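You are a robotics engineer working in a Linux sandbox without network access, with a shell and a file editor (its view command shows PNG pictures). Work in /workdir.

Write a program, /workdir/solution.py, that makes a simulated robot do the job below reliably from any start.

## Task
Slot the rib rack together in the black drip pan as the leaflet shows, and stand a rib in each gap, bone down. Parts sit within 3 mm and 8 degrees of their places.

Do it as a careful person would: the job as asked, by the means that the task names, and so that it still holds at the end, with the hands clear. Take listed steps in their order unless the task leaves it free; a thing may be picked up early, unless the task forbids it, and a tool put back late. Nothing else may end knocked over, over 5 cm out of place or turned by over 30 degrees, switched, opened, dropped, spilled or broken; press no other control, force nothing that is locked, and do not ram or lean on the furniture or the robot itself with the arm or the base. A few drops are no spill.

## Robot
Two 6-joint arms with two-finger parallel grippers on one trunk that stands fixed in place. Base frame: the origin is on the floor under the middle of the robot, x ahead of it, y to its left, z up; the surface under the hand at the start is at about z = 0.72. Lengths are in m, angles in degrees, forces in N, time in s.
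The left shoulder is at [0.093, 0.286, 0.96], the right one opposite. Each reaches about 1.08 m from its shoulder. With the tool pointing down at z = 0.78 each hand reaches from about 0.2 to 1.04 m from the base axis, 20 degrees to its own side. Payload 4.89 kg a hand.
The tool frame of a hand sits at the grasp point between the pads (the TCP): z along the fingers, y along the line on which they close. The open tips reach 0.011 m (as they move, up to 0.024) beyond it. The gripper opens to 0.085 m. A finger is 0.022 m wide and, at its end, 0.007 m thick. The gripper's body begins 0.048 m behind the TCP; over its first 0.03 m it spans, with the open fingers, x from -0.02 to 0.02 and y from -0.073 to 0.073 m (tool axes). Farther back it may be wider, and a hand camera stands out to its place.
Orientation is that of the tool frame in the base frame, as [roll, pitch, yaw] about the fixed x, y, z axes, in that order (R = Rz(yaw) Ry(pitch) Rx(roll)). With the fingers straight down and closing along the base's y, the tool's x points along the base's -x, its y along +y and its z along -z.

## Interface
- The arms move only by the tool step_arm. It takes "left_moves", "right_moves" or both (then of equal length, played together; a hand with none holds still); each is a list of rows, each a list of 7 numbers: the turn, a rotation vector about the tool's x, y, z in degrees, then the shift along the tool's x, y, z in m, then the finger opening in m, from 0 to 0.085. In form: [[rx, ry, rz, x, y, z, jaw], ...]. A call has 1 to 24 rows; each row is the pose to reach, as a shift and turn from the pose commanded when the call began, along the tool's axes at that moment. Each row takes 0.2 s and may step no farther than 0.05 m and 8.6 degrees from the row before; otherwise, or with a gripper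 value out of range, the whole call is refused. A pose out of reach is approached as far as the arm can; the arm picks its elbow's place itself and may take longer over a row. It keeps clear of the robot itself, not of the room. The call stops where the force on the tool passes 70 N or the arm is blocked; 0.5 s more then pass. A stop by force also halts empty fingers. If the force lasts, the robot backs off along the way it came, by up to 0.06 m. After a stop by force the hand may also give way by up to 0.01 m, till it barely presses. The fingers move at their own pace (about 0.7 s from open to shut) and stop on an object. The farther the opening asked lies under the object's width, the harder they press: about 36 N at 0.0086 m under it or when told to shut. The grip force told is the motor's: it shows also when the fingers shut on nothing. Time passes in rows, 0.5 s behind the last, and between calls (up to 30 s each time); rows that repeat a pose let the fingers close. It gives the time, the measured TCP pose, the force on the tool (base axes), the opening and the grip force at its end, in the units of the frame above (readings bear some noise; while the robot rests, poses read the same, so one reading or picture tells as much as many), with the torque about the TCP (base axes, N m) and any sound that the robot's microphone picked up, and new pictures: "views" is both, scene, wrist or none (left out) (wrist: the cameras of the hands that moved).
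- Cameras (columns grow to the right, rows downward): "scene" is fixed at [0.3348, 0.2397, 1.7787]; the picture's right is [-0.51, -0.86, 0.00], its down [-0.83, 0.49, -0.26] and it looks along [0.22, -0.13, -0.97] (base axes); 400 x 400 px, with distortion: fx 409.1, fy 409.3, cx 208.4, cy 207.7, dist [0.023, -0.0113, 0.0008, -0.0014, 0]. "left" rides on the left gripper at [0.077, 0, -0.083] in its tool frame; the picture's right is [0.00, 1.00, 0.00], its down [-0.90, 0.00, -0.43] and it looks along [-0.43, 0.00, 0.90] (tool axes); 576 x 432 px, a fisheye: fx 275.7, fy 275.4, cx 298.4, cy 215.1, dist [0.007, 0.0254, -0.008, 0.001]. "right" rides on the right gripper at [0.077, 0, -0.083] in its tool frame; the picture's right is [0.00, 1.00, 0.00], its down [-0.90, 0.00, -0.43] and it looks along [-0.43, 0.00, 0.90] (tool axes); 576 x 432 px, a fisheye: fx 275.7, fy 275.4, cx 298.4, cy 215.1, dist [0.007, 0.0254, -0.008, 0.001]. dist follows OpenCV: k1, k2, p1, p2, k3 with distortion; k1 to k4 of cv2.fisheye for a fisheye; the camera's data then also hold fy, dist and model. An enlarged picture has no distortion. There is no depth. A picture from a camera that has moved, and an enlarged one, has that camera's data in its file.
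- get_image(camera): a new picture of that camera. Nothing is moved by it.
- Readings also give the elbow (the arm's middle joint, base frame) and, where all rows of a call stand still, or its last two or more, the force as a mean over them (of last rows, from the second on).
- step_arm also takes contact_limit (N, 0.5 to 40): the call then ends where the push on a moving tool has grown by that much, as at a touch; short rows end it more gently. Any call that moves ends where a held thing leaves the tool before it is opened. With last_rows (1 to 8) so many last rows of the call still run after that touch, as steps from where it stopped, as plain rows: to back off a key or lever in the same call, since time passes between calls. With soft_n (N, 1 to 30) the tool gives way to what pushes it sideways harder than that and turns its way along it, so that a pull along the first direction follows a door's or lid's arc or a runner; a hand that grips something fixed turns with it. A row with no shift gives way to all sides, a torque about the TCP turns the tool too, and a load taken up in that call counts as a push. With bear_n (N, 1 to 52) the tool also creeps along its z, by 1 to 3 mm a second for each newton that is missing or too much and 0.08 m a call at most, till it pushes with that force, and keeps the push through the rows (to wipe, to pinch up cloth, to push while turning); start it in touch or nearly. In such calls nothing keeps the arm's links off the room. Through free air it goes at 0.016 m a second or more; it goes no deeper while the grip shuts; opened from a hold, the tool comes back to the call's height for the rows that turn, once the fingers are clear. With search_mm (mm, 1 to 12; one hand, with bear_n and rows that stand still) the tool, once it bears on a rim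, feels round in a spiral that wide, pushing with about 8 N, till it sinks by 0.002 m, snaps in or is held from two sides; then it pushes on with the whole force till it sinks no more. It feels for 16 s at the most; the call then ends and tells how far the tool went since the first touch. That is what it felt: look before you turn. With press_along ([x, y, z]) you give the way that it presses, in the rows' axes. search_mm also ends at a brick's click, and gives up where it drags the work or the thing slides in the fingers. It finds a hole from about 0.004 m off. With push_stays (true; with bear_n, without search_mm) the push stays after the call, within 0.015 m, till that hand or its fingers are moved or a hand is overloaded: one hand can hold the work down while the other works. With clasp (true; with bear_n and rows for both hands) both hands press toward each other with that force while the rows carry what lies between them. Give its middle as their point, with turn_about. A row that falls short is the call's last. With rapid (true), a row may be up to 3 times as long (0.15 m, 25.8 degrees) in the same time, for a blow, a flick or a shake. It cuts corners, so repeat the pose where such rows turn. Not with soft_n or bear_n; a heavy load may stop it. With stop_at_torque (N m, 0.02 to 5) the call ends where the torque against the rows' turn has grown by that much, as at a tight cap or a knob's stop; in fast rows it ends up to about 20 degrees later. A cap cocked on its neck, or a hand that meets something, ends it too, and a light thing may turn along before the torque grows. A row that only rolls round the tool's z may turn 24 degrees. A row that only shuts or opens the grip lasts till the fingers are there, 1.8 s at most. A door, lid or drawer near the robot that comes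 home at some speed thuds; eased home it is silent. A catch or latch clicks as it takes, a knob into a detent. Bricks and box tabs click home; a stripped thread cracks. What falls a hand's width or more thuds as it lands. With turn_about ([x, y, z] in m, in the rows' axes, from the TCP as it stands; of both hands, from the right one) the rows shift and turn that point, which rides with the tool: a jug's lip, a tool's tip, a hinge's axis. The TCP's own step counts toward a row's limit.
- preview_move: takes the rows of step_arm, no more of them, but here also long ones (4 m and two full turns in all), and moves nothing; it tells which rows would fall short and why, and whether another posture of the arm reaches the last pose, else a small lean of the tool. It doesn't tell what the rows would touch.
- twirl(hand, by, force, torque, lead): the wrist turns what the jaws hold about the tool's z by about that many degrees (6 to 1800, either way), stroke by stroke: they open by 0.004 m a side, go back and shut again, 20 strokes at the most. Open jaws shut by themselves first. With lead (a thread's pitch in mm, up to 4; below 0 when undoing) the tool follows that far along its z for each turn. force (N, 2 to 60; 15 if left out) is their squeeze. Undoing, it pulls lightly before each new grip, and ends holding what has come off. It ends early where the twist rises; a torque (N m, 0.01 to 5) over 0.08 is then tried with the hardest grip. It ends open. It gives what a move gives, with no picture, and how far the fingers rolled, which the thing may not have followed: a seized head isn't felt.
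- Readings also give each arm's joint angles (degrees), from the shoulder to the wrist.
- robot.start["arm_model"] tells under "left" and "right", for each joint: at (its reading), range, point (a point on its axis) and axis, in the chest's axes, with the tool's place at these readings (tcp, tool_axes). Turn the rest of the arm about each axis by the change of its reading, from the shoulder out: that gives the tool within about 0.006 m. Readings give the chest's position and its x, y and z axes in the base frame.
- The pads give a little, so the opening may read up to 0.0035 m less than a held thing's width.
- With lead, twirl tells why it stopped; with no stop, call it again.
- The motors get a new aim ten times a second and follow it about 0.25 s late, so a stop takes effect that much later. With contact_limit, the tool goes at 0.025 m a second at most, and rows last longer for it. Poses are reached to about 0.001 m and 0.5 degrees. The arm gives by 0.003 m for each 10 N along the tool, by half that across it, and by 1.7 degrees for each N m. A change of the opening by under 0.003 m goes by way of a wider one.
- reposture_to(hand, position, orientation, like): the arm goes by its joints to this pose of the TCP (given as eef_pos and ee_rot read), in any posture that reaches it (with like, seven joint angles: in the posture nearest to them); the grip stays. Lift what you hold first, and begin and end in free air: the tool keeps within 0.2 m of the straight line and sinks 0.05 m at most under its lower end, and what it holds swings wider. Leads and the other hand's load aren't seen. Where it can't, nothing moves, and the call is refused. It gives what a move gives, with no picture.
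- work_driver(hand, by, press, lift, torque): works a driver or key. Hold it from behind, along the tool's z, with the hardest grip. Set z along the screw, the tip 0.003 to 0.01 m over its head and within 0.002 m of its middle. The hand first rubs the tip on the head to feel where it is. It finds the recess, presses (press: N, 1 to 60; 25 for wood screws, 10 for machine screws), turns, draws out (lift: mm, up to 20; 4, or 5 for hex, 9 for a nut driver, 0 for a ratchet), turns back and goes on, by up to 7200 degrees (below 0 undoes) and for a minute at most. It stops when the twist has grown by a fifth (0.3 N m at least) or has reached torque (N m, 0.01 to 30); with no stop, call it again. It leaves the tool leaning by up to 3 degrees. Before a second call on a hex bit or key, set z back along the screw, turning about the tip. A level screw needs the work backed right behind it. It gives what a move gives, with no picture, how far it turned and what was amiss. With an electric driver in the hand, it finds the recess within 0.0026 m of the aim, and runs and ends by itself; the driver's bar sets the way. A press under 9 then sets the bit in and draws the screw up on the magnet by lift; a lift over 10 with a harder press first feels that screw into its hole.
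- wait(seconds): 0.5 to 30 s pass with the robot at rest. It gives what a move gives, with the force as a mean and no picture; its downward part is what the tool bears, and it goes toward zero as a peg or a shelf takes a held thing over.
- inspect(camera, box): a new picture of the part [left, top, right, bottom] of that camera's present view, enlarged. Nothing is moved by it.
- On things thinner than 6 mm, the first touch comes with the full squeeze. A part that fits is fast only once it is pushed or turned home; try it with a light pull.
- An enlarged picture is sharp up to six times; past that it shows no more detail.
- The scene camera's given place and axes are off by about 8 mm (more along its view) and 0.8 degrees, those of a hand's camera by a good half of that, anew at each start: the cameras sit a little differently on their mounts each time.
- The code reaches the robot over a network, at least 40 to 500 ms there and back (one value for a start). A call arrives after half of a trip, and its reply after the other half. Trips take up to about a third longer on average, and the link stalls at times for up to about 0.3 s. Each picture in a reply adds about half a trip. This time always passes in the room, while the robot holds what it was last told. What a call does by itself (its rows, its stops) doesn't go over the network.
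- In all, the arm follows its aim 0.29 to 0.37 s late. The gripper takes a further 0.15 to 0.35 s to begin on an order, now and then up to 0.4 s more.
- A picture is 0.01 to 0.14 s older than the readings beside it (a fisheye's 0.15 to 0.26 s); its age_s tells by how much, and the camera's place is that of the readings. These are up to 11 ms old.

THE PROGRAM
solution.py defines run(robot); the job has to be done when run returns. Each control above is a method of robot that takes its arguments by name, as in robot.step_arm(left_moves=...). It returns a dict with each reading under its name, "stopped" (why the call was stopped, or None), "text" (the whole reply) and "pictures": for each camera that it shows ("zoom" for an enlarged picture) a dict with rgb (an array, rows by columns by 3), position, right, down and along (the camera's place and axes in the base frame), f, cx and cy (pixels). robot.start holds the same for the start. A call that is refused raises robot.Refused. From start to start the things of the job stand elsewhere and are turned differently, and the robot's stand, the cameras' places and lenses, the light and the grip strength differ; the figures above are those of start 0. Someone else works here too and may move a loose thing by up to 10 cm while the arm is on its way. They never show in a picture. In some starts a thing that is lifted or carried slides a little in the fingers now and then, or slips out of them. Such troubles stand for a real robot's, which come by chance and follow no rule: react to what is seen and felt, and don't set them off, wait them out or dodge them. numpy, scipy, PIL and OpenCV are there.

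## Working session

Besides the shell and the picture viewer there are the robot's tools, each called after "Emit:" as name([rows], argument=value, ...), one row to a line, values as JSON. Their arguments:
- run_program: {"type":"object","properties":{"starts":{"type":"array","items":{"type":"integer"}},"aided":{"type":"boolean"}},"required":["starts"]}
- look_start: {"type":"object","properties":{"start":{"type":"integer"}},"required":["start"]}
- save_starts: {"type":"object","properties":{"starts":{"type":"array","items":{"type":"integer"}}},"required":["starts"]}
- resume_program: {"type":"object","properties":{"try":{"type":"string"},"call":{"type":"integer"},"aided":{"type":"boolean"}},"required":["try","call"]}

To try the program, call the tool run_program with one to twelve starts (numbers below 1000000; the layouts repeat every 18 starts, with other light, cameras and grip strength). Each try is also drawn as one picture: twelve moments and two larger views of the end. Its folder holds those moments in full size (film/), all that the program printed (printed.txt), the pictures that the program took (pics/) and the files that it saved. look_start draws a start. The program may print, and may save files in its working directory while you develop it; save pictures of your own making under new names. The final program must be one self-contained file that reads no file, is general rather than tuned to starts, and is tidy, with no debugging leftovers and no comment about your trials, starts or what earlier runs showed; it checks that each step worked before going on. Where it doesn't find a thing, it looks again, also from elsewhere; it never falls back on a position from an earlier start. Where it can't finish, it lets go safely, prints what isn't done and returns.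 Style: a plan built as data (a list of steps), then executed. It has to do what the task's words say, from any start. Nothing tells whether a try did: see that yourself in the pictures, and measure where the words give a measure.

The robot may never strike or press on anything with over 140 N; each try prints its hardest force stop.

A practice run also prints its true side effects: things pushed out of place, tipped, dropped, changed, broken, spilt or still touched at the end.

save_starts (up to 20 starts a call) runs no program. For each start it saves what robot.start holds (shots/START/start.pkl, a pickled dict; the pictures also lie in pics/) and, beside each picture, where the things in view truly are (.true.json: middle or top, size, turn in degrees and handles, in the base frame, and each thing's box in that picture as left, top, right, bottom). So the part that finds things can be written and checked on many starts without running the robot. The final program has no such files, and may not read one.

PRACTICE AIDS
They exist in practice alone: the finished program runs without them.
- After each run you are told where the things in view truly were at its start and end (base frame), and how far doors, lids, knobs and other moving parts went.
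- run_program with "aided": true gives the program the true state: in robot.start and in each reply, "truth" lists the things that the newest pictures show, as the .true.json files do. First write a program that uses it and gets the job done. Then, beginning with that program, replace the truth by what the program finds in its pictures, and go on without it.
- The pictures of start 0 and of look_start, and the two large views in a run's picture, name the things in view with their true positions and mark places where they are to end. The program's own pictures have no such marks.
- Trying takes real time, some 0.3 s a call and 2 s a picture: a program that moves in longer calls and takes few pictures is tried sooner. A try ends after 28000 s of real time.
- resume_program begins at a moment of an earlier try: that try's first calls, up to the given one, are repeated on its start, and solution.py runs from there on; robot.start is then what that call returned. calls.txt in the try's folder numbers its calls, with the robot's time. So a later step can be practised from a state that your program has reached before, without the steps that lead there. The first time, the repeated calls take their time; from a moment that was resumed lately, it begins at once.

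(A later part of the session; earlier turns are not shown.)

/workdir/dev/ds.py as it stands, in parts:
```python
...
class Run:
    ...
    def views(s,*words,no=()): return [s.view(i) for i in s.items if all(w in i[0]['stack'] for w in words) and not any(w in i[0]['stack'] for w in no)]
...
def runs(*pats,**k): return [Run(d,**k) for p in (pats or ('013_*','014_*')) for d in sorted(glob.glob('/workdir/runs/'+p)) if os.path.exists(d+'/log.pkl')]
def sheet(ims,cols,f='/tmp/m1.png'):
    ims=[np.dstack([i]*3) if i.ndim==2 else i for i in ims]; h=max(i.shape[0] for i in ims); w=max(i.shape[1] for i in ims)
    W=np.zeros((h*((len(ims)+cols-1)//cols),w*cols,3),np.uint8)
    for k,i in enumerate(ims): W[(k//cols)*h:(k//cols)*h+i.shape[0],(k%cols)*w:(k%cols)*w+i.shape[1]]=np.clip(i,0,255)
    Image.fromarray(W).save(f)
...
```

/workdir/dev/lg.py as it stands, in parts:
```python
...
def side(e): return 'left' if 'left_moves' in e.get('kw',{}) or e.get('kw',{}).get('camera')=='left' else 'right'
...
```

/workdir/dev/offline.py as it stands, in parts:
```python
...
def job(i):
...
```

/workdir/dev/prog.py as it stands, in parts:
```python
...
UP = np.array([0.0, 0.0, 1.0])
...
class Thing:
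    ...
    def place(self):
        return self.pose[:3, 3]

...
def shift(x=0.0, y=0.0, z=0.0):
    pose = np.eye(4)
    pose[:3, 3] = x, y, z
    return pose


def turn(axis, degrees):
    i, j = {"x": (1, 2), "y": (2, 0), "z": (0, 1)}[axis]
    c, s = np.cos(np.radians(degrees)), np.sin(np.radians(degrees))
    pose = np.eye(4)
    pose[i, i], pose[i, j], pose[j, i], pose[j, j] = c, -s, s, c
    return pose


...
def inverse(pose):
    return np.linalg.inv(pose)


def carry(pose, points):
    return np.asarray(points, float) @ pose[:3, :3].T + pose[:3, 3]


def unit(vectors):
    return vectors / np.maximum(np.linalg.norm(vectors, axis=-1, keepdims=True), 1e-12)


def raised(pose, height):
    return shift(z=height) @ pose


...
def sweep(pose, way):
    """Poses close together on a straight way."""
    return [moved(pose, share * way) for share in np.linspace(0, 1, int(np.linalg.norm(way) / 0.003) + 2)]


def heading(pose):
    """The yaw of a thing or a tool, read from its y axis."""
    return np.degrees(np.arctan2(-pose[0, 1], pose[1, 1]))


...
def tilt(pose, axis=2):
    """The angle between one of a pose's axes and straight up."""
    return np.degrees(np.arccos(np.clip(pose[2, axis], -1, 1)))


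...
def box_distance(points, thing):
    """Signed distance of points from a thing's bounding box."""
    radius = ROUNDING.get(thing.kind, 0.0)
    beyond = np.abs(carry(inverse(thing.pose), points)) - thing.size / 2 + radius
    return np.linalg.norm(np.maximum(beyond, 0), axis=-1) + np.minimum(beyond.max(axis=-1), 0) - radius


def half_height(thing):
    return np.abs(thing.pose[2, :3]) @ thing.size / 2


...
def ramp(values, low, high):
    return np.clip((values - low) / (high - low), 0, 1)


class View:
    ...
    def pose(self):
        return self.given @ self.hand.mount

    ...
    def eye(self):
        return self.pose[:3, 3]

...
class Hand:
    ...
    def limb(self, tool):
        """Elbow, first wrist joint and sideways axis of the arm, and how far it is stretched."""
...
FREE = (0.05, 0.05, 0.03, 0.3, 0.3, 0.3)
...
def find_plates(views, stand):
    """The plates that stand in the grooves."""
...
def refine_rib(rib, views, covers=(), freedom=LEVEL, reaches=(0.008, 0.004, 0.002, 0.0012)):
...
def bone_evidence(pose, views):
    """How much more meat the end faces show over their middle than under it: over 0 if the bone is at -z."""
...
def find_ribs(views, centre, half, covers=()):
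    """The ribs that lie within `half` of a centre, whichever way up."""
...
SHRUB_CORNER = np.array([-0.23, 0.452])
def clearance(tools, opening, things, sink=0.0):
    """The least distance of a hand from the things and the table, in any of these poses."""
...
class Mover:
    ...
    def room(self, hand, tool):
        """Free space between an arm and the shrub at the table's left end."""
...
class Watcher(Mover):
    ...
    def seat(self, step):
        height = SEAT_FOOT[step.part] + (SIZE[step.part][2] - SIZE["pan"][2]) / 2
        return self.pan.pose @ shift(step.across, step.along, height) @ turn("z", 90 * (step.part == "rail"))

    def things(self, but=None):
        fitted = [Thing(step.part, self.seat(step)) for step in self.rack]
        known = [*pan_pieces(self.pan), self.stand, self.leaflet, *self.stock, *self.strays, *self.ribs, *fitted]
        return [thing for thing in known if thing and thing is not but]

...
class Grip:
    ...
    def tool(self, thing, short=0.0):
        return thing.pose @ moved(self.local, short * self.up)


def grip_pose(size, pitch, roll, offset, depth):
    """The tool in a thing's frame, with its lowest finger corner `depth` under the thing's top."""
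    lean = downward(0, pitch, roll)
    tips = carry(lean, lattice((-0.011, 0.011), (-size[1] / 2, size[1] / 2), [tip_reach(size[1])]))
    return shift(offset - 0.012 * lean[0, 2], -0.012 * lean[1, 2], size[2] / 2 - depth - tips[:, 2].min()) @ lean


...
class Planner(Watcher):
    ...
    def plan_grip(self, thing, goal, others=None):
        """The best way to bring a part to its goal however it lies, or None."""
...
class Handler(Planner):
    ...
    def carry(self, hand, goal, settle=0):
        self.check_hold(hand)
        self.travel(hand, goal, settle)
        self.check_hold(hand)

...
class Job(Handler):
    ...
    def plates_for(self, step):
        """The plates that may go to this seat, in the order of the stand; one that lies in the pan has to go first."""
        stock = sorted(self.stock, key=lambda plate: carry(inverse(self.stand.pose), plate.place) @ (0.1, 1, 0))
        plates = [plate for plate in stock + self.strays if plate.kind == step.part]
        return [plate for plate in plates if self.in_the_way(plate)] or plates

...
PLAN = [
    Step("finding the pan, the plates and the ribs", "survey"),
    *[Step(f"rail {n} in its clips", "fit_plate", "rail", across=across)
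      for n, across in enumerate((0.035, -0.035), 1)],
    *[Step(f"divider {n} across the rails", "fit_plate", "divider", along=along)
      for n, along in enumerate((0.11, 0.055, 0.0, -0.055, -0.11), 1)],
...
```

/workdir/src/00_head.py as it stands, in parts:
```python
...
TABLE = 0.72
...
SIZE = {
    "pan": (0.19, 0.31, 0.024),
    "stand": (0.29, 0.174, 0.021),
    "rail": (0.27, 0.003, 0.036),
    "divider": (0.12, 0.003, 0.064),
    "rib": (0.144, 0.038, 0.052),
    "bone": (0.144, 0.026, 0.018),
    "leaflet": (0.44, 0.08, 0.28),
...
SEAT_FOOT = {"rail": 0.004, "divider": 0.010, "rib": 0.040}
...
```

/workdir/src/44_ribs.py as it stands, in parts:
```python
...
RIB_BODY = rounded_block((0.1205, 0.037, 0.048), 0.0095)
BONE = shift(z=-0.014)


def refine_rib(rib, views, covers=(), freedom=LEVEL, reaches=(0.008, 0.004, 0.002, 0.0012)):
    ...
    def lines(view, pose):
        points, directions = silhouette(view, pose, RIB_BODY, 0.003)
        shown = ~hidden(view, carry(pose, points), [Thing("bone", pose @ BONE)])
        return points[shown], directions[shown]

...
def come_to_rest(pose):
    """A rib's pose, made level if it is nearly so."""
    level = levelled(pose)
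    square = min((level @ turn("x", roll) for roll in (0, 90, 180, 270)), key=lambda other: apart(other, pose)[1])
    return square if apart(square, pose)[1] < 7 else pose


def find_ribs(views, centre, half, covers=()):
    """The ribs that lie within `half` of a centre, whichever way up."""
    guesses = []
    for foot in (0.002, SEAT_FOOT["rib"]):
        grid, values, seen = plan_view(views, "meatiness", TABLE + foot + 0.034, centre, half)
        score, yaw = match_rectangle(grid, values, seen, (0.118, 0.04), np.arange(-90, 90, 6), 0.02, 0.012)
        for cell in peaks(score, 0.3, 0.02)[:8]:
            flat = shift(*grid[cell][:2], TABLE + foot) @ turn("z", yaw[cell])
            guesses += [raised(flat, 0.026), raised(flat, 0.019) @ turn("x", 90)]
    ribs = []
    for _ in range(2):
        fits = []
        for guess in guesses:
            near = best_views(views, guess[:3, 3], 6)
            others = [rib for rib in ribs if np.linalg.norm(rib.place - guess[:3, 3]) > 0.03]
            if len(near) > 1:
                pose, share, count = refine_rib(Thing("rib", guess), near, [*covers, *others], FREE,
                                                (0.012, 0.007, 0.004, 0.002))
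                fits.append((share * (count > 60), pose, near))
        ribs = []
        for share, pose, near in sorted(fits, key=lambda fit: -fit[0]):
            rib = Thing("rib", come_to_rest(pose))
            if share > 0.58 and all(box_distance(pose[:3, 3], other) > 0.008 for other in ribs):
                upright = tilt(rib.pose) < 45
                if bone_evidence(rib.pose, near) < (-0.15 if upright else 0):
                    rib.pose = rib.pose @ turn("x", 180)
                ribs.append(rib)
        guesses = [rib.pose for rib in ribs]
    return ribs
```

View /tmp/m1.png

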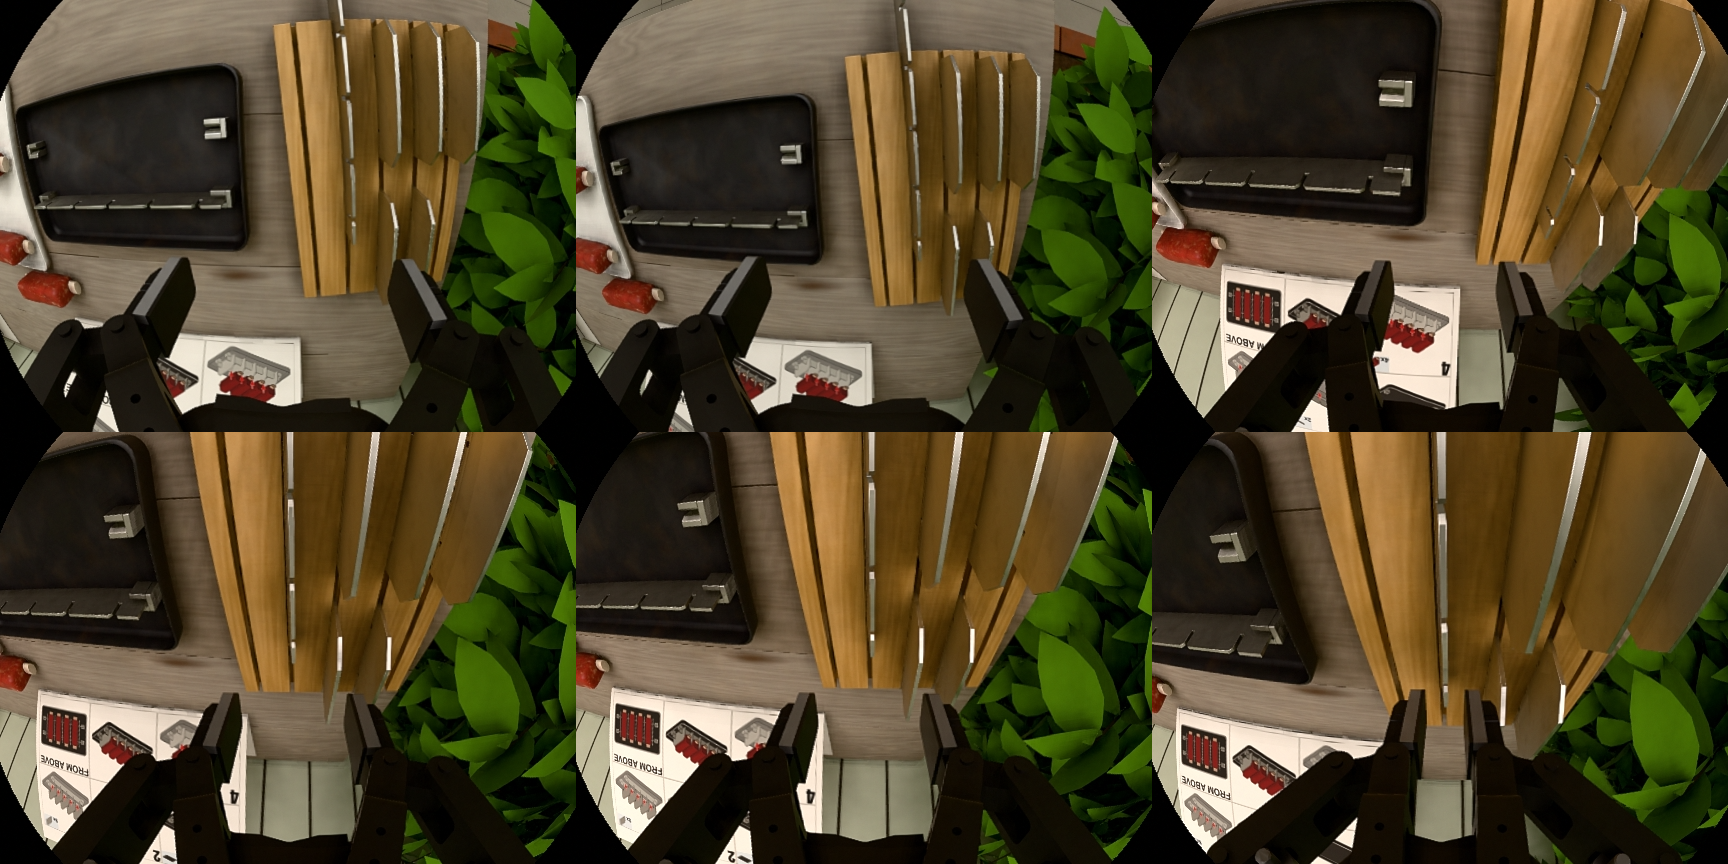

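```bash
cd /workdir/dev && export OMP_NUM_THREADS=1 OPENBLAS_NUM_THREADS=1 && cat > e8.py <<'EOF'
from offline import *
r=Run('020_start110'); j=job(2)
N=[e['note'] for e in r.log if 'note' in e]
j.stand=Thing('stand',[n for n in N if n[0]=='locate_plates'][0][1])
j.pan.pose=[n for n in N if n[0]=='locate_pan'][1][1]; j.shrub=[n for n in N if n[0]=='locate_pan'][0][1][:2,3]+SHRUB_CORNER
V=[v for v in r.views('locate_plates') if v.call<33]
j.stock=find_plates(V,j.stand)
T=V[0].get('rail')+V[0].get('divider')
for p in j.stock:
    t=min(T,key=lambda t:np.linalg.norm(t.place-p.place)); print(p.kind,(p.place-t.place)*1000,heading(p.pose))
st=PLAN[2]; j.stock.pop(0); j.rack.append(PLAN[1]); p=j.plates_for(st)[0]
print(j.plan_grip(p,j.seat(st)))
for pitch in (0,12,-12,24):
  for off in (0,0.015,-0.015,-0.03):
    for d in (0.018,0.014):
        local=grip_pose(p.size,pitch,0,off,d); take=p.pose@local
        print(pitch,off,d,'gap %.1f'%(1000*clearance(sweep(take,0.03*UP),0.018,j.things(p))),[(h.side,round(j.room(h,take)*1000),round(j.room(h,raised(take,.107))*1000),round(1000*(h.STRETCH-h.limb(raised(take,.107))[3]))) for h in j.hands.values()])
EOF
python3 e8.py
```

```text
rail [ 0.59  0.46 -0.  ] 5.551375536273428
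rail [ 0.2  0.3 -0. ] 5.551375536273428
divider [ 2.17  0.88 -0.  ] 5.551375536273428
divider [-0.53 -0.61 -0.  ] 5.551375536273428
divider [ 1.78  0.71 -0.  ] 5.551375536273428
divider [ 0.08  0.22 -0.  ] 5.551375536273428
divider [ 2.4   0.55 -0.  ] 5.551375536273428
Grip(hand=<prog.Hand object at 0x7f6529f89590>, local=array([[-0.98,  0.  ,  0.21,  0.01],
       [ 0.  ,  1.  ,  0.  ,  0.  ],
       [-0.21,  0.  , -0.98,  0.03],
       [ 0.  ,  0.  ,  0.  ,  1.  ]]), up=array([ 0., -0.,  1.]), opening=0.018, goal=array([[ 0.01, -1.  ,  0.  ,  0.72],
       [ 1.  ,  0.01,  0.  , -0.01],
       [ 0.  ,  0.  ,  1.  ,  0.74],
       [ 0.  ,  0.  ,  0.  ,  1.  ]]), reverse=False, cost=np.float64(3.3802144356844606), then=None)
0 0 0.018 gap 0.0 [('right', 126, 126, -76), ('left', -2, -2, 162)]
0 0 0.014 gap 4.0 [('right', 126, 126, -77), ('left', -2, -2, 161)]
0 0.015 0.018 gap 0.0 [('right', 124, 124, -88), ('left', -3, -3, 148)]
0 0.015 0.014 gap 4.0 [('right', 124, 124, -89), ('left', -3, -3, 147)]
0 -0.015 0.018 gap 0.0 [('right', 127, 127, -64), ('left', -1, -1, 176)]
0 -0.015 0.014 gap 4.0 [('right', 127, 127, -65), ('left', -1, -1, 175)]
0 -0.03 0.018 gap 0.0 [('right', 129, 129, -53), ('left', 1, 1, 190)]
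0 -0.03 0.014 gap 4.0 [('right', 129, 129, -53), ('left', 1, 1, 189)]
12 0 0.018 gap -1.5 [('right', 126, 126, -33), ('left', 2, 2, 215)]
12 0 0.014 gap 1.4 [('right', 126, 126, -34), ('left', 2, 2, 214)]
12 0.015 0.018 gap 3.3 [('right', 125, 125, -44), ('left', 1, 1, 201)]
12 0.015 0.014 gap 4.5 [('right', 125, 125, -45), ('left', 1, 1, 200)]
12 -0.015 0.018 gap -1.5 [('right', 128, 128, -21), ('left', 4, 4, 229)]
12 -0.015 0.014 gap 1.4 [('right', 128, 128, -22), ('left', 4, 4, 228)]
12 -0.03 0.018 gap -1.5 [('right', 129, 129, -10), ('left', 5, 5, 242)]
12 -0.03 0.014 gap 1.4 [('right', 129, 129, -11), ('left', 5, 5, 241)]
-12 0 0.018 gap -1.5 [('right', 126, 126, -123), ('left', -6, -6, 106)]
-12 0 0.014 gap 1.4 [('right', 126, 126, -123), ('left', -6, -6, 105)]
-12 0.015 0.018 gap -1.5 [('right', 124, 124, -135), ('left', -7, -7, 92)]
-12 0.015 0.014 gap 1.4 [('right', 124, 124, -136), ('left', -7, -7, 91)]
-12 -0.015 0.018 gap 3.3 [('right', 127, 127, -111), ('left', -5, -5, 120)]
-12 -0.015 0.014 gap 4.5 [('right', 127, 127, -111), ('left', -5, -5, 119)]
-12 -0.03 0.018 gap 1.3 [('right', 128, 128, -99), ('left', -3, -3, 134)]
-12 -0.03 0.014 gap 3.6 [('right', 128, 128, -99), ('left', -3, -3, 133)]
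24 0 0.018 gap -1.5 [('right', 126, 126, 6), ('left', 7, 7, 263)]
24 0 0.014 gap -1.5 [('right', 126, 126, 5), ('left', 7, 7, 262)]
24 0.015 0.018 gap -1.2 [('right', 125, 125, -6), ('left', 6, 6, 249)]
24 0.015 0.014 gap -1.2 [('right', 125, 125, -6), ('left', 6, 6, 248)]
24 -0.015 0.018 gap -1.5 [('right', 128, 128, 17), ('left', 8, 8, 276)]
24 -0.015 0.014 gap -1.5 [('right', 128, 128, 16), ('left', 8, 8, 276)]
24 -0.03 0.018 gap -1.5 [('right', 129, 129, 28), ('left', 9, 9, 290)]
24 -0.03 0.014 gap -1.5 [('right', 129, 129, 27), ('left', 9, 9, 290)]
```

```bash
cd /workdir/dev && export OMP_NUM_THREADS=1 OPENBLAS_NUM_THREADS=1 && cat > rb.py <<'EOF'
from ds import *
def cases(*pats):
    C=[]
    for r in runs(*pats):
        V=r.views('locate_ribs'); 
        for k in range(0,len(V)-2,3):
            vs=V[k:k+3]
            # aim point: where the first view's axis meets z=0.76
            v=vs[0]; d=v.tool[:3,:3]@unit(np.array([-0.25,0,0.97])); p=v.eye+d*(0.76-v.eye[2])/d[2]
            T={}
            for v in vs:
                for t in v.truth: T[t.kind,tuple(np.round(t.place,2))]=t
            C.append((r.name,vs[0].call,vs,p,list(T.values())))
    return C
C=cases('016_*','017_*','018_*','019_*','02*')
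def one(k):
    name,call,vs,p,T=C[k]; t0=time.time()
    F=find_ribs(vs,p,(0.2,0.2),[t for t in T if t.kind in('rail','divider')]); out=[]; used=[]
    for t in T:
        if t.kind!='rib': continue
        f=min(F,key=lambda f:np.linalg.norm(f.place-t.place),default=None); near=np.abs(t.place-p)[:2].max()<0.13
        if f is None or np.linalg.norm(f.place-t.place)>0.02:
            if near: out.append(('MISS',name,call,t.place,t.tilt))
            continue
        used.append(f); e=carry(inverse(t.pose),f.place)*1000
        out.append(('BAD' if abs(tilt(f.pose)-t.tilt)>10 or np.abs(e).max()>5 else 'ok',name,call,t.place,t.tilt,round(tilt(f.pose)),e,near))
    out+=[('GHOST',name,call,f.place,round(tilt(f.pose))) for f in F if f not in used]
    return out,time.time()-t0
if __name__=='__main__':
    from multiprocessing import Pool
    with Pool(2) as p: R=p.map(one,range(len(C)))
    O=[o for r,_ in R for o in r]
    for o in O:
        if o[0]!='ok': print(*o)
    E=np.array([o[6] for o in O if o[0]=='ok']); print(len(C),'cases',len(E),'ok; rms',np.sqrt((E**2).mean(0)),'max',np.abs(E).max(0),'mean z',E[:,2].mean(),'t',np.mean([t for _,t in R]))
EOF
time python3 rb.py
```

```text
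BAD 017_start71 209 [ 0.68 -0.32  0.75] 0 90 [2.63 5.8  5.65] True
BAD 018_start73 234 [ 0.95 -0.25  0.75] 0 90 [-0.7   2.5   4.86] False
BAD 018_start85 190 [ 0.61 -0.41  0.75] 0 90 [-0.92  5.29  2.55] True
BAD 019_start99 435 [ 0.6  -0.5   0.75] 0 99 [-1.34 -5.6   6.86] True
BAD 020_start108 259 [ 0.6  -0.24  0.75] 0 90 [ 1.91 -5.12  2.39] True
BAD 020_start108 259 [ 0.81 -0.25  0.75] 0 90 [-2.07  4.97  3.41] True
MISS 020_start113 238 [ 0.77 -0.35  0.75] 0
BAD 020_start120 243 [ 0.73 -0.29  0.75] 0 90 [0.39 5.43 1.95] True
BAD 020_start125 232 [ 0.68 -0.32  0.75] 0 0 [5.2  2.01 0.69] False
42 cases 118 ok; rms [1.13 1.22 1.49] max [4.07 3.89 4.87] mean z -0.753356417857211 t 1.1821168490818568
real	0m32.253s
user	0m46.387s
sys	0m1.319s
```

```bash
cd /workdir/dev && export OMP_NUM_THREADS=1 OPENBLAS_NUM_THREADS=1 && cat > e9.py <<'EOF'
from rb import *
bad=[('017_start71',209),('018_start73',234),('018_start85',190),('019_start99',435),('020_start108',259),('020_start113',238),('020_start120',243)]
ims=[]
for name,call,vs,p,T in C:
    if (name,call) in bad:
        print(name,call)
        for t in T:
            if t.kind!='rib' or t.place[2]>0.77: continue
            o=[x for x in T if x.kind in('rib','rail','divider') and x is not t]; row=[]
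            for g in (t.pose,raised(t.pose,-0.007)@turn('x',90),t.pose@shift(0,0.005,0.003)@turn('x',90),t.pose@shift(0,-0.005,0.003)@turn('x',90)):
                pose,share,count=refine_rib(Thing('rib',g),vs,o,FREE,(0.012,0.007,0.004,0.002))
                row.append(f"[{share:.2f} n{count} z{(pose[2,3]-t.place[2])*1000:.1f} t{tilt(pose):.0f} b{bone_evidence(pose,vs):.2f}]")
            print('  ',t.place,*row)
        if len(ims)<6 and name in('020_start108','020_start120'): ims+=[v.rgb for v in vs]
sheet(ims,3)
EOF
time python3 e9.py
```

```text
017_start71 209
   [ 0.68 -0.32  0.75] [0.82 n286 z-1.3 t4 b0.00] [0.80 n164 z5.4 t87 b0.00] [0.80 n159 z5.5 t87 b0.00] [0.86 n175 z4.8 t87 b0.00]
   [ 0.91 -0.06  0.75] [0.92 n194 z1.0 t2 b0.43] [0.71 n150 z1.6 t100 b0.06] [0.71 n168 z1.9 t100 b0.07] [0.70 n148 z2.0 t99 b0.08]
   [ 0.81 -0.3   0.75] [0.73 n253 z-2.0 t2 b0.00] [0.69 n174 z-5.9 t90 b0.00] [0.70 n177 z-5.6 t91 b0.00] [0.62 n178 z-5.7 t91 b0.00]
   [ 0.86 -0.32  0.75] [0.84 n174 z-1.4 t4 b0.00] [0.86 n85 z-1.1 t92 b0.00] [0.85 n85 z-1.7 t92 b0.00] [0.76 n60 z0.0 t91 b0.00]
018_start73 234
   [ 0.59 -0.13  0.75] [0.99 n72 z0.1 t2 b0.00] [0.87 n60 z2.4 t88 b0.00] [0.84 n58 z3.2 t87 b0.00] [0.86 n60 z3.1 t87 b0.00]
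   [ 0.68 -0.3   0.75] [0.97 n330 z-0.4 t1 b0.59] [0.92 n176 z5.3 t90 b0.63] [0.92 n176 z5.4 t90 b0.63] [0.92 n173 z5.4 t91 b0.63]
   [ 0.75 -0.3   0.75] [0.98 n325 z0.0 t1 b0.62] [0.81 n191 z-5.9 t91 b0.19] [0.81 n191 z-5.9 t91 b0.19] [0.81 n191 z-5.9 t91 b0.19]
   [ 0.95 -0.25  0.75] [0.93 n263 z0.1 t5 b0.00] [0.93 n148 z4.6 t88 b0.00] [0.94 n149 z4.8 t88 b0.00] [0.93 n149 z4.8 t88 b0.00]
018_start85 190
   [ 0.61 -0.41  0.75] [0.81 n284 z-1.6 t2 b0.00] [0.85 n172 z2.5 t84 b0.00] [0.85 n172 z2.6 t84 b0.00] [0.85 n172 z2.5 t84 b0.00]
   [ 0.68 -0.4   0.75] [0.88 n287 z-1.6 t3 b0.00] [0.81 n142 z3.8 t88 b0.00] [0.81 n142 z4.0 t88 b0.00] [0.80 n140 z3.9 t88 b0.00]
   [ 0.75 -0.4   0.75] [0.83 n258 z-1.8 t1 b0.00] [0.54 n135 z-3.9 t88 b0.00] [0.55 n136 z-4.0 t89 b0.00] [0.57 n138 z-4.9 t91 b0.00]
   [ 0.82 -0.4   0.75] [0.90 n223 z-1.4 t1 b0.00] [0.87 n147 z3.6 t87 b0.00] [0.89 n148 z3.8 t88 b0.00] [0.89 n147 z3.9 t88 b0.00]
019_start99 435
   [ 0.6  -0.5   0.75] [0.80 n210 z-0.4 t8 b0.00] [0.77 n99 z3.1 t87 b0.00] [0.77 n99 z3.2 t87 b0.00] [0.40 n77 z3.8 t89 b0.00]
   [ 0.59 -0.25  0.75] [0.99 n198 z-0.3 t1 b0.88] [0.77 n114 z-7.0 t92 b0.60] [0.77 n117 z-7.8 t92 b0.51] [0.77 n116 z-7.8 t92 b0.51]
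   [ 0.74 -0.48  0.75] [0.98 n331 z-0.8 t2 b0.40] [0.78 n194 z-3.5 t93 b0.14] [0.74 n186 z-3.4 t92 b0.14] [0.78 n194 z-3.5 t93 b0.15]
   [ 0.95 -0.38  0.75] [0.88 n157 z2.4 t4 b0.00] [0.68 n164 z4.5 t95 b0.00] [0.81 n201 z1.4 t106 b0.00] [0.79 n194 z1.9 t104 b0.00]
020_start108 259
   [ 0.6  -0.24  0.75] [0.76 n268 z-2.2 t3 b0.00] [0.78 n151 z4.6 t92 b0.00] [0.71 n136 z3.5 t89 b0.00] [0.71 n136 z3.5 t89 b0.00]
   [ 0.67 -0.24  0.75] [0.90 n289 z-1.8 t4 b0.00] [0.80 n141 z3.7 t88 b0.00] [0.82 n147 z3.9 t88 b0.00] [0.80 n142 z3.7 t88 b0.00]
   [ 0.74 -0.25  0.75] [0.83 n256 z-2.4 t1 b0.00] [0.71 n123 z3.7 t91 b0.00] [0.70 n122 z3.8 t91 b0.00] [0.71 n123 z3.8 t91 b0.00]
   [ 0.81 -0.25  0.75] [0.85 n210 z-2.0 t2 b0.00] [0.85 n146 z3.1 t87 b0.00] [0.86 n144 z3.4 t87 b0.00] [0.85 n143 z3.3 t87 b0.00]
020_start113 238
   [ 0.67 -0.34  0.75] [0.00 n0 z0.0 t0 b0.00] [0.00 n0 z-7.0 t90 b0.00] [0.00 n0 z3.0 t90 b0.00] [0.00 n0 z3.0 t90 b0.00]
   [ 1.   -0.26  0.75] [0.94 n304 z-0.7 t1 b0.41] [0.69 n165 z-1.3 t93 b0.25] [0.72 n172 z-1.7 t92 b0.24] [0.70 n166 z-1.8 t95 b0.17]
   [ 0.77 -0.35  0.75] [0.72 n155 z-1.2 t10 b0.00] [1.00 n56 z-3.0 t91 b0.00] [0.95 n54 z-1.8 t92 b0.00] [1.00 n57 z-2.6 t92 b0.00]
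   [ 0.84 -0.35  0.75] [0.94 n316 z-0.7 t3 b0.32] [0.81 n161 z-3.1 t90 b0.00] [0.80 n159 z-3.4 t90 b0.00] [0.81 n161 z-3.1 t90 b0.00]
020_start120 243
   [ 0.65 -0.29  0.75] [0.00 n0 z0.0 t0 b0.00] [0.00 n0 z-7.0 t90 b0.00] [0.00 n0 z3.0 t90 b0.00] [0.00 n0 z3.0 t90 b0.00]
   [ 0.73 -0.29  0.75] [0.80 n283 z-0.8 t1 b0.39] [0.89 n176 z1.9 t87 b0.29] [0.90 n178 z2.0 t87 b0.30] [0.89 n175 z1.9 t87 b0.29]
   [ 0.94 -0.17  0.75] [0.90 n295 z0.5 t0 b0.88] [0.70 n171 z-3.5 t90 b0.25] [0.72 n152 z-2.2 t90 b0.45] [0.68 n166 z-2.6 t89 b0.37]
   [ 0.85 -0.29  0.75] [0.91 n314 z-0.7 t1 b0.39] [0.93 n161 z4.3 t85 b-0.23] [0.93 n161 z4.4 t86 b-0.23] [0.91 n158 z4.2 t85 b-0.21]
real	0m15.100s
user	0m9.520s
sys	0m0.332s
```

View /tmp/m1.png

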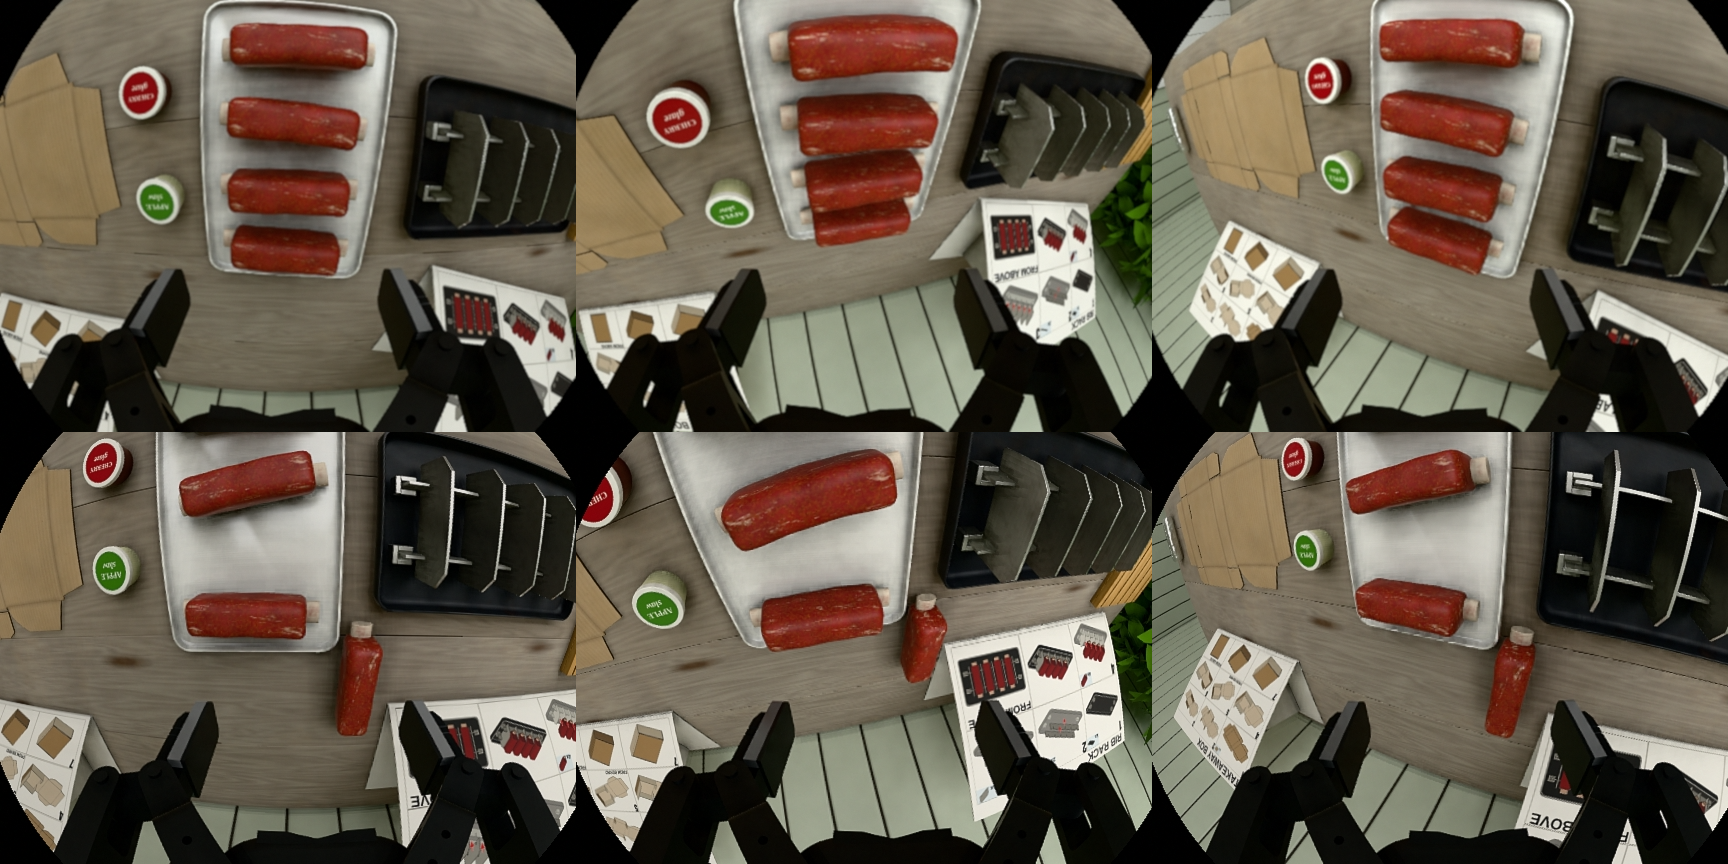

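```bash
cd /workdir && python3 - <<'EOF'
p='src/00_head.py'; s=open(p).read()
s=s.replace('"bone": (0.144, 0.026, 0.018),','"bone": (0.012, 0.026, 0.018),')
open(p,'w').write(s)
p='src/44_ribs.py'; s=open(p).read()
s=s.replace("BONE = shift(z=-0.014)\n","BONE_ENDS = [shift(end, 0, -0.014) for end in (0.066, -0.066)]\n# The heights over the table on which a rib may rest: table or tray, the stand, the rails.\nFLOORS = np.array([0.001, SIZE[\"stand\"][2], SEAT_FOOT[\"rib\"]])\n")
s=s.replace('[Thing("bone", pose @ BONE)]','[Thing("bone", pose @ end) for end in BONE_ENDS]')
s=s.replace('''def find_ribs(''','''def oddness(rib):
    """From 0 for a rib that stands on a surface to 1 for one that would hover on its side."""
    hover = np.abs(rib.place[2] - half_height(rib) - TABLE - FLOORS).min()
    return 0.7 * ramp(hover, 0.003, 0.008) + 0.3 * (tilt(rib.pose) > 45)


def find_ribs(''')
s=s.replace('''                fits.append((share * (count > 60), pose, near))
        ribs = []
        for share, pose, near in sorted(fits, key=lambda fit: -fit[0]):
            rib = Thing("rib", come_to_rest(pose))
            if share > 0.58 and all(box_distance(pose[:3, 3], other) > 0.008 for other in ribs):''','''                fits.append((share * (count > 60), Thing("rib", come_to_rest(pose)), near))
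        ribs = []
        for share, rib, near in sorted(fits, key=lambda fit: 0.15 * oddness(fit[1]) - fit[0]):
            if share > 0.58 and all(box_distance(rib.place, other) > 0.008 for other in ribs):''')
open(p,'w').write(s)
EOF
cd dev; export OMP_NUM_THREADS=1 OPENBLAS_NUM_THREADS=1; python3 e9.py | cut -c1-170; python3 rb.py
```

```text
017_start71 209
   [ 0.68 -0.32  0.75] [0.82 n286 z-1.3 t4 b0.00] [0.41 n132 z-16.6 t77 b0.00] [0.42 n138 z-0.4 t89 b0.00] [0.42 n138 z-16.5 t85 b0.00]
   [ 0.91 -0.06  0.75] [0.93 n225 z0.8 t2 b0.45] [0.70 n167 z1.6 t100 b0.03] [0.68 n161 z1.8 t99 b0.07] [0.70 n168 z1.8 t100 b0.06]
   [ 0.81 -0.3   0.75] [0.73 n255 z-2.0 t2 b0.00] [0.53 n179 z-5.9 t91 b0.00] [0.52 n176 z-5.8 t91 b0.00] [0.53 n179 z-5.6 t91 b0.00]
   [ 0.86 -0.32  0.75] [0.84 n174 z-1.4 t4 b0.00] [0.77 n129 z3.6 t95 b0.00] [0.77 n127 z3.8 t95 b0.00] [0.78 n130 z3.8 t95 b0.00]
018_start73 234
   [ 0.59 -0.13  0.75] [0.99 n72 z0.1 t2 b0.00] [0.87 n60 z2.4 t88 b0.00] [0.84 n58 z3.2 t87 b0.00] [0.86 n60 z3.1 t87 b0.00]
   [ 0.68 -0.3   0.75] [0.97 n330 z-0.4 t1 b0.59] [0.42 n135 z-9.8 t72 b0.03] [0.42 n133 z-6.4 t126 b-0.49] [0.40 n126 z-11.1 t83 b0.00]
   [ 0.75 -0.3   0.75] [0.98 n326 z-0.0 t1 b0.62] [0.59 n191 z-6.0 t91 b0.19] [0.62 n199 z-5.8 t98 b0.19] [0.60 n196 z-5.6 t100 b0.17]
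   [ 0.95 -0.25  0.75] [0.90 n292 z-0.2 t5 b0.00] [0.78 n233 z2.5 t81 b0.00] [0.78 n231 z2.6 t83 b0.00] [0.78 n230 z2.5 t82 b0.00]
018_start85 190
   [ 0.61 -0.41  0.75] [0.81 n284 z-1.6 t2 b0.00] [0.29 n89 z-16.5 t90 b0.00] [0.42 n131 z-9.7 t107 b0.00] [0.40 n132 z-9.2 t77 b0.00]
   [ 0.68 -0.4   0.75] [0.87 n287 z-1.6 t3 b0.00] [0.45 n136 z-20.1 t79 b0.00] [0.38 n123 z-4.1 t77 b0.00] [0.48 n154 z-8.9 t78 b0.00]
   [ 0.75 -0.4   0.75] [0.83 n258 z-1.8 t1 b0.00] [0.59 n159 z-9.4 t108 b0.00] [0.56 n151 z-8.7 t108 b0.00] [0.58 n159 z-9.3 t108 b0.00]
   [ 0.82 -0.4   0.75] [0.91 n226 z-1.4 t1 b0.00] [0.84 n189 z-1.0 t68 b0.00] [0.84 n190 z-1.0 t67 b0.00] [0.81 n183 z-1.0 t68 b0.00]
019_start99 435
   [ 0.6  -0.5   0.75] [0.80 n210 z-0.4 t8 b0.00] [0.75 n141 z6.2 t85 b0.00] [0.43 n84 z1.9 t92 b0.00] [0.82 n150 z7.1 t81 b0.00]
   [ 0.59 -0.25  0.75] [0.99 n198 z-0.3 t1 b0.88] [0.54 n113 z-8.2 t92 b0.43] [0.55 n114 z-8.0 t91 b0.49] [0.56 n98 z5.4 t92 b-0.49]
   [ 0.74 -0.48  0.75] [0.98 n333 z-0.7 t2 b0.40] [0.42 n136 z-14.2 t99 b0.00] [0.60 n196 z-1.1 t106 b0.11] [0.56 n188 z-3.7 t92 b0.13]
   [ 0.95 -0.38  0.75] [0.82 n200 z1.0 t3 b0.00] [0.70 n174 z4.5 t94 b0.00] [0.76 n188 z2.0 t105 b0.00] [0.78 n193 z1.9 t103 b0.00]
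020_start108 259
   [ 0.6  -0.24  0.75] [0.76 n268 z-2.2 t3 b0.00] [0.39 n127 z-7.4 t82 b0.00] [0.52 n154 z4.6 t91 b0.00] [0.32 n101 z-18.6 t89 b0.00]
   [ 0.67 -0.24  0.75] [0.88 n285 z-1.8 t5 b0.00] [0.54 n176 z-11.7 t72 b0.00] [0.43 n141 z-9.4 t53 b0.00] [0.51 n167 z-10.1 t75 b0.00]
   [ 0.74 -0.25  0.75] [0.83 n256 z-2.4 t1 b0.00] [0.53 n141 z-8.1 t70 b0.00] [0.52 n140 z-8.0 t70 b0.00] [0.55 n148 z-6.6 t71 b0.00]
   [ 0.81 -0.25  0.75] [0.85 n210 z-2.0 t2 b0.00] [0.80 n179 z-1.5 t68 b0.00] [0.81 n183 z-1.6 t68 b0.00] [0.58 n126 z1.0 t99 b0.00]
020_start113 238
   [ 0.67 -0.34  0.75] [0.00 n0 z0.0 t0 b0.00] [0.00 n0 z-7.0 t90 b0.00] [0.00 n0 z3.0 t90 b0.00] [0.00 n0 z3.0 t90 b0.00]
   [ 1.   -0.26  0.75] [0.94 n308 z-0.7 t1 b0.42] [0.84 n270 z-1.4 t112 b-0.00] [0.83 n265 z-1.2 t112 b-0.01] [0.85 n271 z-1.3 t112 b-0.00]
   [ 0.77 -0.35  0.75] [0.72 n155 z-1.2 t10 b0.00] [0.39 n78 z-15.7 t93 b0.00] [0.38 n71 z-15.4 t92 b0.00] [0.55 n87 z6.5 t88 b0.00]
   [ 0.84 -0.35  0.75] [0.94 n316 z-0.7 t3 b0.32] [0.58 n187 z-12.1 t105 b0.00] [0.57 n189 z-12.0 t105 b0.00] [0.58 n190 z-12.2 t106 b0.00]
020_start120 243
   [ 0.65 -0.29  0.75] [0.00 n0 z0.0 t0 b0.00] [0.00 n0 z-7.0 t90 b0.00] [0.00 n0 z3.0 t90 b0.00] [0.00 n0 z3.0 t90 b0.00]
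   [ 0.73 -0.29  0.75] [0.80 n283 z-0.8 t1 b0.39] [0.54 n170 z-10.2 t88 b0.11] [0.45 n143 z-8.9 t85 b0.00] [0.57 n196 z-3.6 t44 b0.34]
   [ 0.94 -0.17  0.75] [0.90 n296 z0.5 t0 b0.88] [0.52 n170 z-4.7 t91 b0.07] [0.53 n175 z-4.3 t93 b0.19] [0.50 n166 z-3.8 t97 b0.00]
   [ 0.85 -0.29  0.75] [0.91 n316 z-0.7 t1 b0.39] [0.73 n236 z-0.2 t71 b-0.15] [0.73 n237 z-0.2 t71 b-0.15] [0.74 n238 z-0.4 t66 b-0.11]
MISS 020_start113 238 [ 0.77 -0.35  0.75] 0
BAD 020_start125 232 [ 0.68 -0.32  0.75] 0 0 [5.2  2.01 0.69] False
42 cases 126 ok; rms [1.1  1.21 1.5 ] max [3.97 3.62 4.86] mean z -0.8574132527394105 t 1.5432491870153517
```

```bash
cd /workdir/dev && export OMP_NUM_THREADS=1 OPENBLAS_NUM_THREADS=1 && cat > e10.py <<'EOF'
from ds import *
for r in runs(*sys.argv[1:]):
    print(r.name); last={}; pan=None; R={}
    for e in r.log:
        if 'note' in e:
            n=e['note']
            if n[0]=='lower' and 'rib' in n[1] and pan: print('   lower',e['call'],n[1],'goal',carry(inverse(pan.pose),n[2][:3,3])*1000,'off',n[3]*1000,'lean',round(180-tilt(n[2])))
            if n[0]=='confirm' and n[1]=='rib' and n[3][2,3]>0.78 and pan: print('   seen',e['call'],n[2] and round(n[2]*1000,1),carry(inverse(pan.pose),n[3][:3,3])[:2]*1000)
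            continue
        T=things(e['truth']); pan=([t for t in T if t.kind=='pan'] or [pan])[0]
        for t in T:
            if t.kind=='rib' and pan:
                p=carry(inverse(pan.pose),t.place)*1000
                if abs(p[0])<30 and abs(p[1])<110 and p[2]<70:
                    k=int(round((p[1]+82.5)/55)); d=(round(p[0],1),round(p[1]+82.5-55*k,1),round(p[2]-54))
                    if last.get(k)!=d: print('  ',e['call'],[s for s in e['stack'] if s not in('play','move','g','call','go','travel')][0],'gap',4-k,*d,'yaw',round((heading(t.pose)-heading(pan.pose)+90)%180-90)); last[k]=d
EOF
python3 e10.py 020_start108 020_start122 020_start125
```

```text
020_start108
   277 lower gap 1 -2.0 1.5 6 yaw 0
   278 lower gap 1 -1.0 -0.5 2 yaw 0
   lower 278 a rib in gap 1 goal [ 0.63 82.86 87.31] off [-0.33 -0.96 -1.21] lean 1
   279 set_jaw gap 1 -1.0 -0.5 0 yaw 0
   seen 306 1.4 [-2.08 82.66]
   320 lower gap 2 0.0 -0.5 7 yaw 0
   321 lower gap 2 0.0 -0.5 1 yaw 0
   lower 321 a rib in gap 2 goal [ 0.16 26.81 88.06] off [ 0.34  0.09 -1.76] lean 1
   322 set_jaw gap 2 0.0 -0.5 0 yaw 0
   seen 325 1.1 [-1.16 27.76]
   345 lower gap 3 1.0 -0.5 2 yaw 0
   346 lower gap 3 0.0 1.5 1 yaw 0
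   lower 346 a rib in gap 3 goal [  1.94 -26.2   84.05] off [0.36 0.8  3.75] lean 3
   347 set_jaw gap 2 0.0 3.5 0 yaw 1
   347 set_jaw gap 3 -2.0 2.5 0 yaw 0
   seen 350 2.7 [ -2.23 -24.52]
020_start122
   241 lower gap 1 1.0 1.5 3 yaw 0
   242 lower gap 1 0.0 -0.5 0 yaw 0
   lower 242 a rib in gap 1 goal [ 1.61 83.05 86.47] off [-0.31 -1.25 -0.47] lean 0
   243 set_jaw gap 1 -1.0 -0.5 0 yaw 0
   seen 246 1.9 [-0.92 82.36]
   260 lower gap 2 2.0 0.5 7 yaw 0
   261 lower gap 2 0.0 1.5 0 yaw 0
   lower 261 a rib in gap 2 goal [-0.14 27.93 86.77] off [-0.76  0.97 -0.47] lean 0
   262 set_jaw gap 1 -1.0 3.5 0 yaw 0
   seen 265 1.8 [-0.42 29.01]
   279 lower gap 3 1.0 -0.5 6 yaw 0
   280 lower gap 3 1.0 0.5 0 yaw 0
   lower 280 a rib in gap 3 goal [ -4.73 -27.    89.02] off [ 0.33  0.5  -0.22] lean 14
   seen 284 0.6 [  1.01 -26.42]
   298 lower gap 4 -2.0 1.5 4 yaw 0
   299 lower gap 4 -2.0 0.5 0 yaw 0
   lower 299 a rib in gap 4 goal [-26.3  -81.89  88.1 ] off [-0.3  -0.81 -1.  ] lean 28
   300 set_jaw gap 3 1.0 1.5 0 yaw -1
   seen 303 3.4 [ -2.52 -82.24]
   seen 305 0.2 [ -2.68 -82.12]
   seen 307 0.1 [ -2.55 -82.07]
   310 set_jaw gap 4 -2.0 -0.5 0 yaw 0
   317 lower gap 4 2.0 0.5 4 yaw 0
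   318 lower gap 4 1.0 1.5 0 yaw 0
   lower 318 a rib in gap 4 goal [  0.84 -82.04  89.74] off [0.06 1.24 0.16] lean 0
   319 set_jaw gap 4 2.0 1.5 0 yaw 0
   seen 322 1.6 [  1.49 -80.42]
   seen 324 3.3 [-0.72 85.76]
   seen 326 2.0 [-0.15 29.38]
   seen 328 1.6 [  1.06 -25.6 ]
   seen 330 1.6 [  1.61 -80.6 ]
   seen 334 0.1 [-0.65 85.76]
   seen 336 0.1 [-0.71 85.83]
   346 lower gap 1 1.0 0.5 4 yaw 0
   347 lower gap 1 1.0 -0.5 0 yaw 0
   lower 347 a rib in gap 1 goal [ 1.09 82.84 89.25] off [-0.19 -0.94  0.15] lean 0
   seen 351 0.5 [ 1.12 82.36]
   seen 353 0.6 [ 0.93 82.25]
   seen 355 2.2 [-0.14 29.68]
   seen 357 1.5 [  1.18 -25.52]
   seen 359 1.4 [  1.18 -80.72]
020_start125
   250 lower gap 1 1.0 1.5 6 yaw 0
   251 lower gap 1 0.0 1.5 0 yaw 0
   lower 251 a rib in gap 1 goal [ 2.68 83.54 87.27] off [-0.88 -0.04 -0.97] lean 1
   seen 255 1.1 [-0.25 84.36]
   269 lower gap 2 -3.0 1.5 4 yaw 1
   270 lower gap 2 -1.0 0.5 0 yaw 0
   lower 270 a rib in gap 2 goal [-3.33 28.55 91.25] off [ 0.43  0.05 -1.15] lean 15
   seen 274 1.9 [-1.62 29.22]
   288 lower gap 3 0.0 1.5 5 yaw 0
   289 lower gap 3 0.0 0.5 1 yaw 0
   lower 289 a rib in gap 3 goal [  0.75 -26.44  85.7 ] off [ 0.05 -0.56 -0.7 ] lean 1
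   290 set_jaw gap 3 0.0 0.5 0 yaw 0
   seen 293 1.0 [ -0.55 -26.07]
   308 lower gap 4 -3.0 0.5 6 yaw 0
   309 lower gap 4 -4.0 1.5 1 yaw 0
   lower 309 a rib in gap 4 goal [-26.97 -81.49  92.27] off [-0.53  0.69 -1.07] lean 27
   310 set_jaw gap 4 -4.0 1.5 0 yaw 0
   seen 313 4.7 [ -4.23 -80.38]
   seen 315 0.1 [ -4.3  -80.45]
   seen 317 0.2 [ -4.44 -80.28]
   327 lower gap 4 1.0 0.5 5 yaw 0
   328 lower gap 4 0.0 1.5 1 yaw 1
   lower 328 a rib in gap 4 goal [  0.46 -81.64  90.36] off [ 0.04  0.64 -0.16] lean 1
   329 set_jaw gap 4 0.0 1.5 0 yaw 0
   seen 332 1.9 [ -0.52 -80.2 ]
   seen 334 1.2 [-0.41 83.87]
   seen 336 2.5 [-1.6 29.2]
   seen 338 1.5 [ -0.64 -26.26]
   seen 340 2.1 [ -0.36 -80.13]
   seen 344 0.4 [-1.98 29.13]
   seen 346 0.1 [-2.06 29.16]
   349 set_jaw gap 2 -1.0 1.5 0 yaw 0
   356 lower gap 2 0.0 1.5 4 yaw 1
   357 lower gap 2 0.0 0.5 0 yaw 0
   lower 357 a rib in gap 2 goal [ 0.09 28.19 90.54] off [ 0.51  0.21 -0.34] lean 0
   seen 361 1.6 [-0.47 29.23]
   seen 363 1.6 [-0.47 84.2 ]
   seen 365 1.4 [-0.45 29.04]
   seen 367 1.4 [ -0.7  -26.73]
   seen 369 2.1 [ -0.35 -80.12]
```

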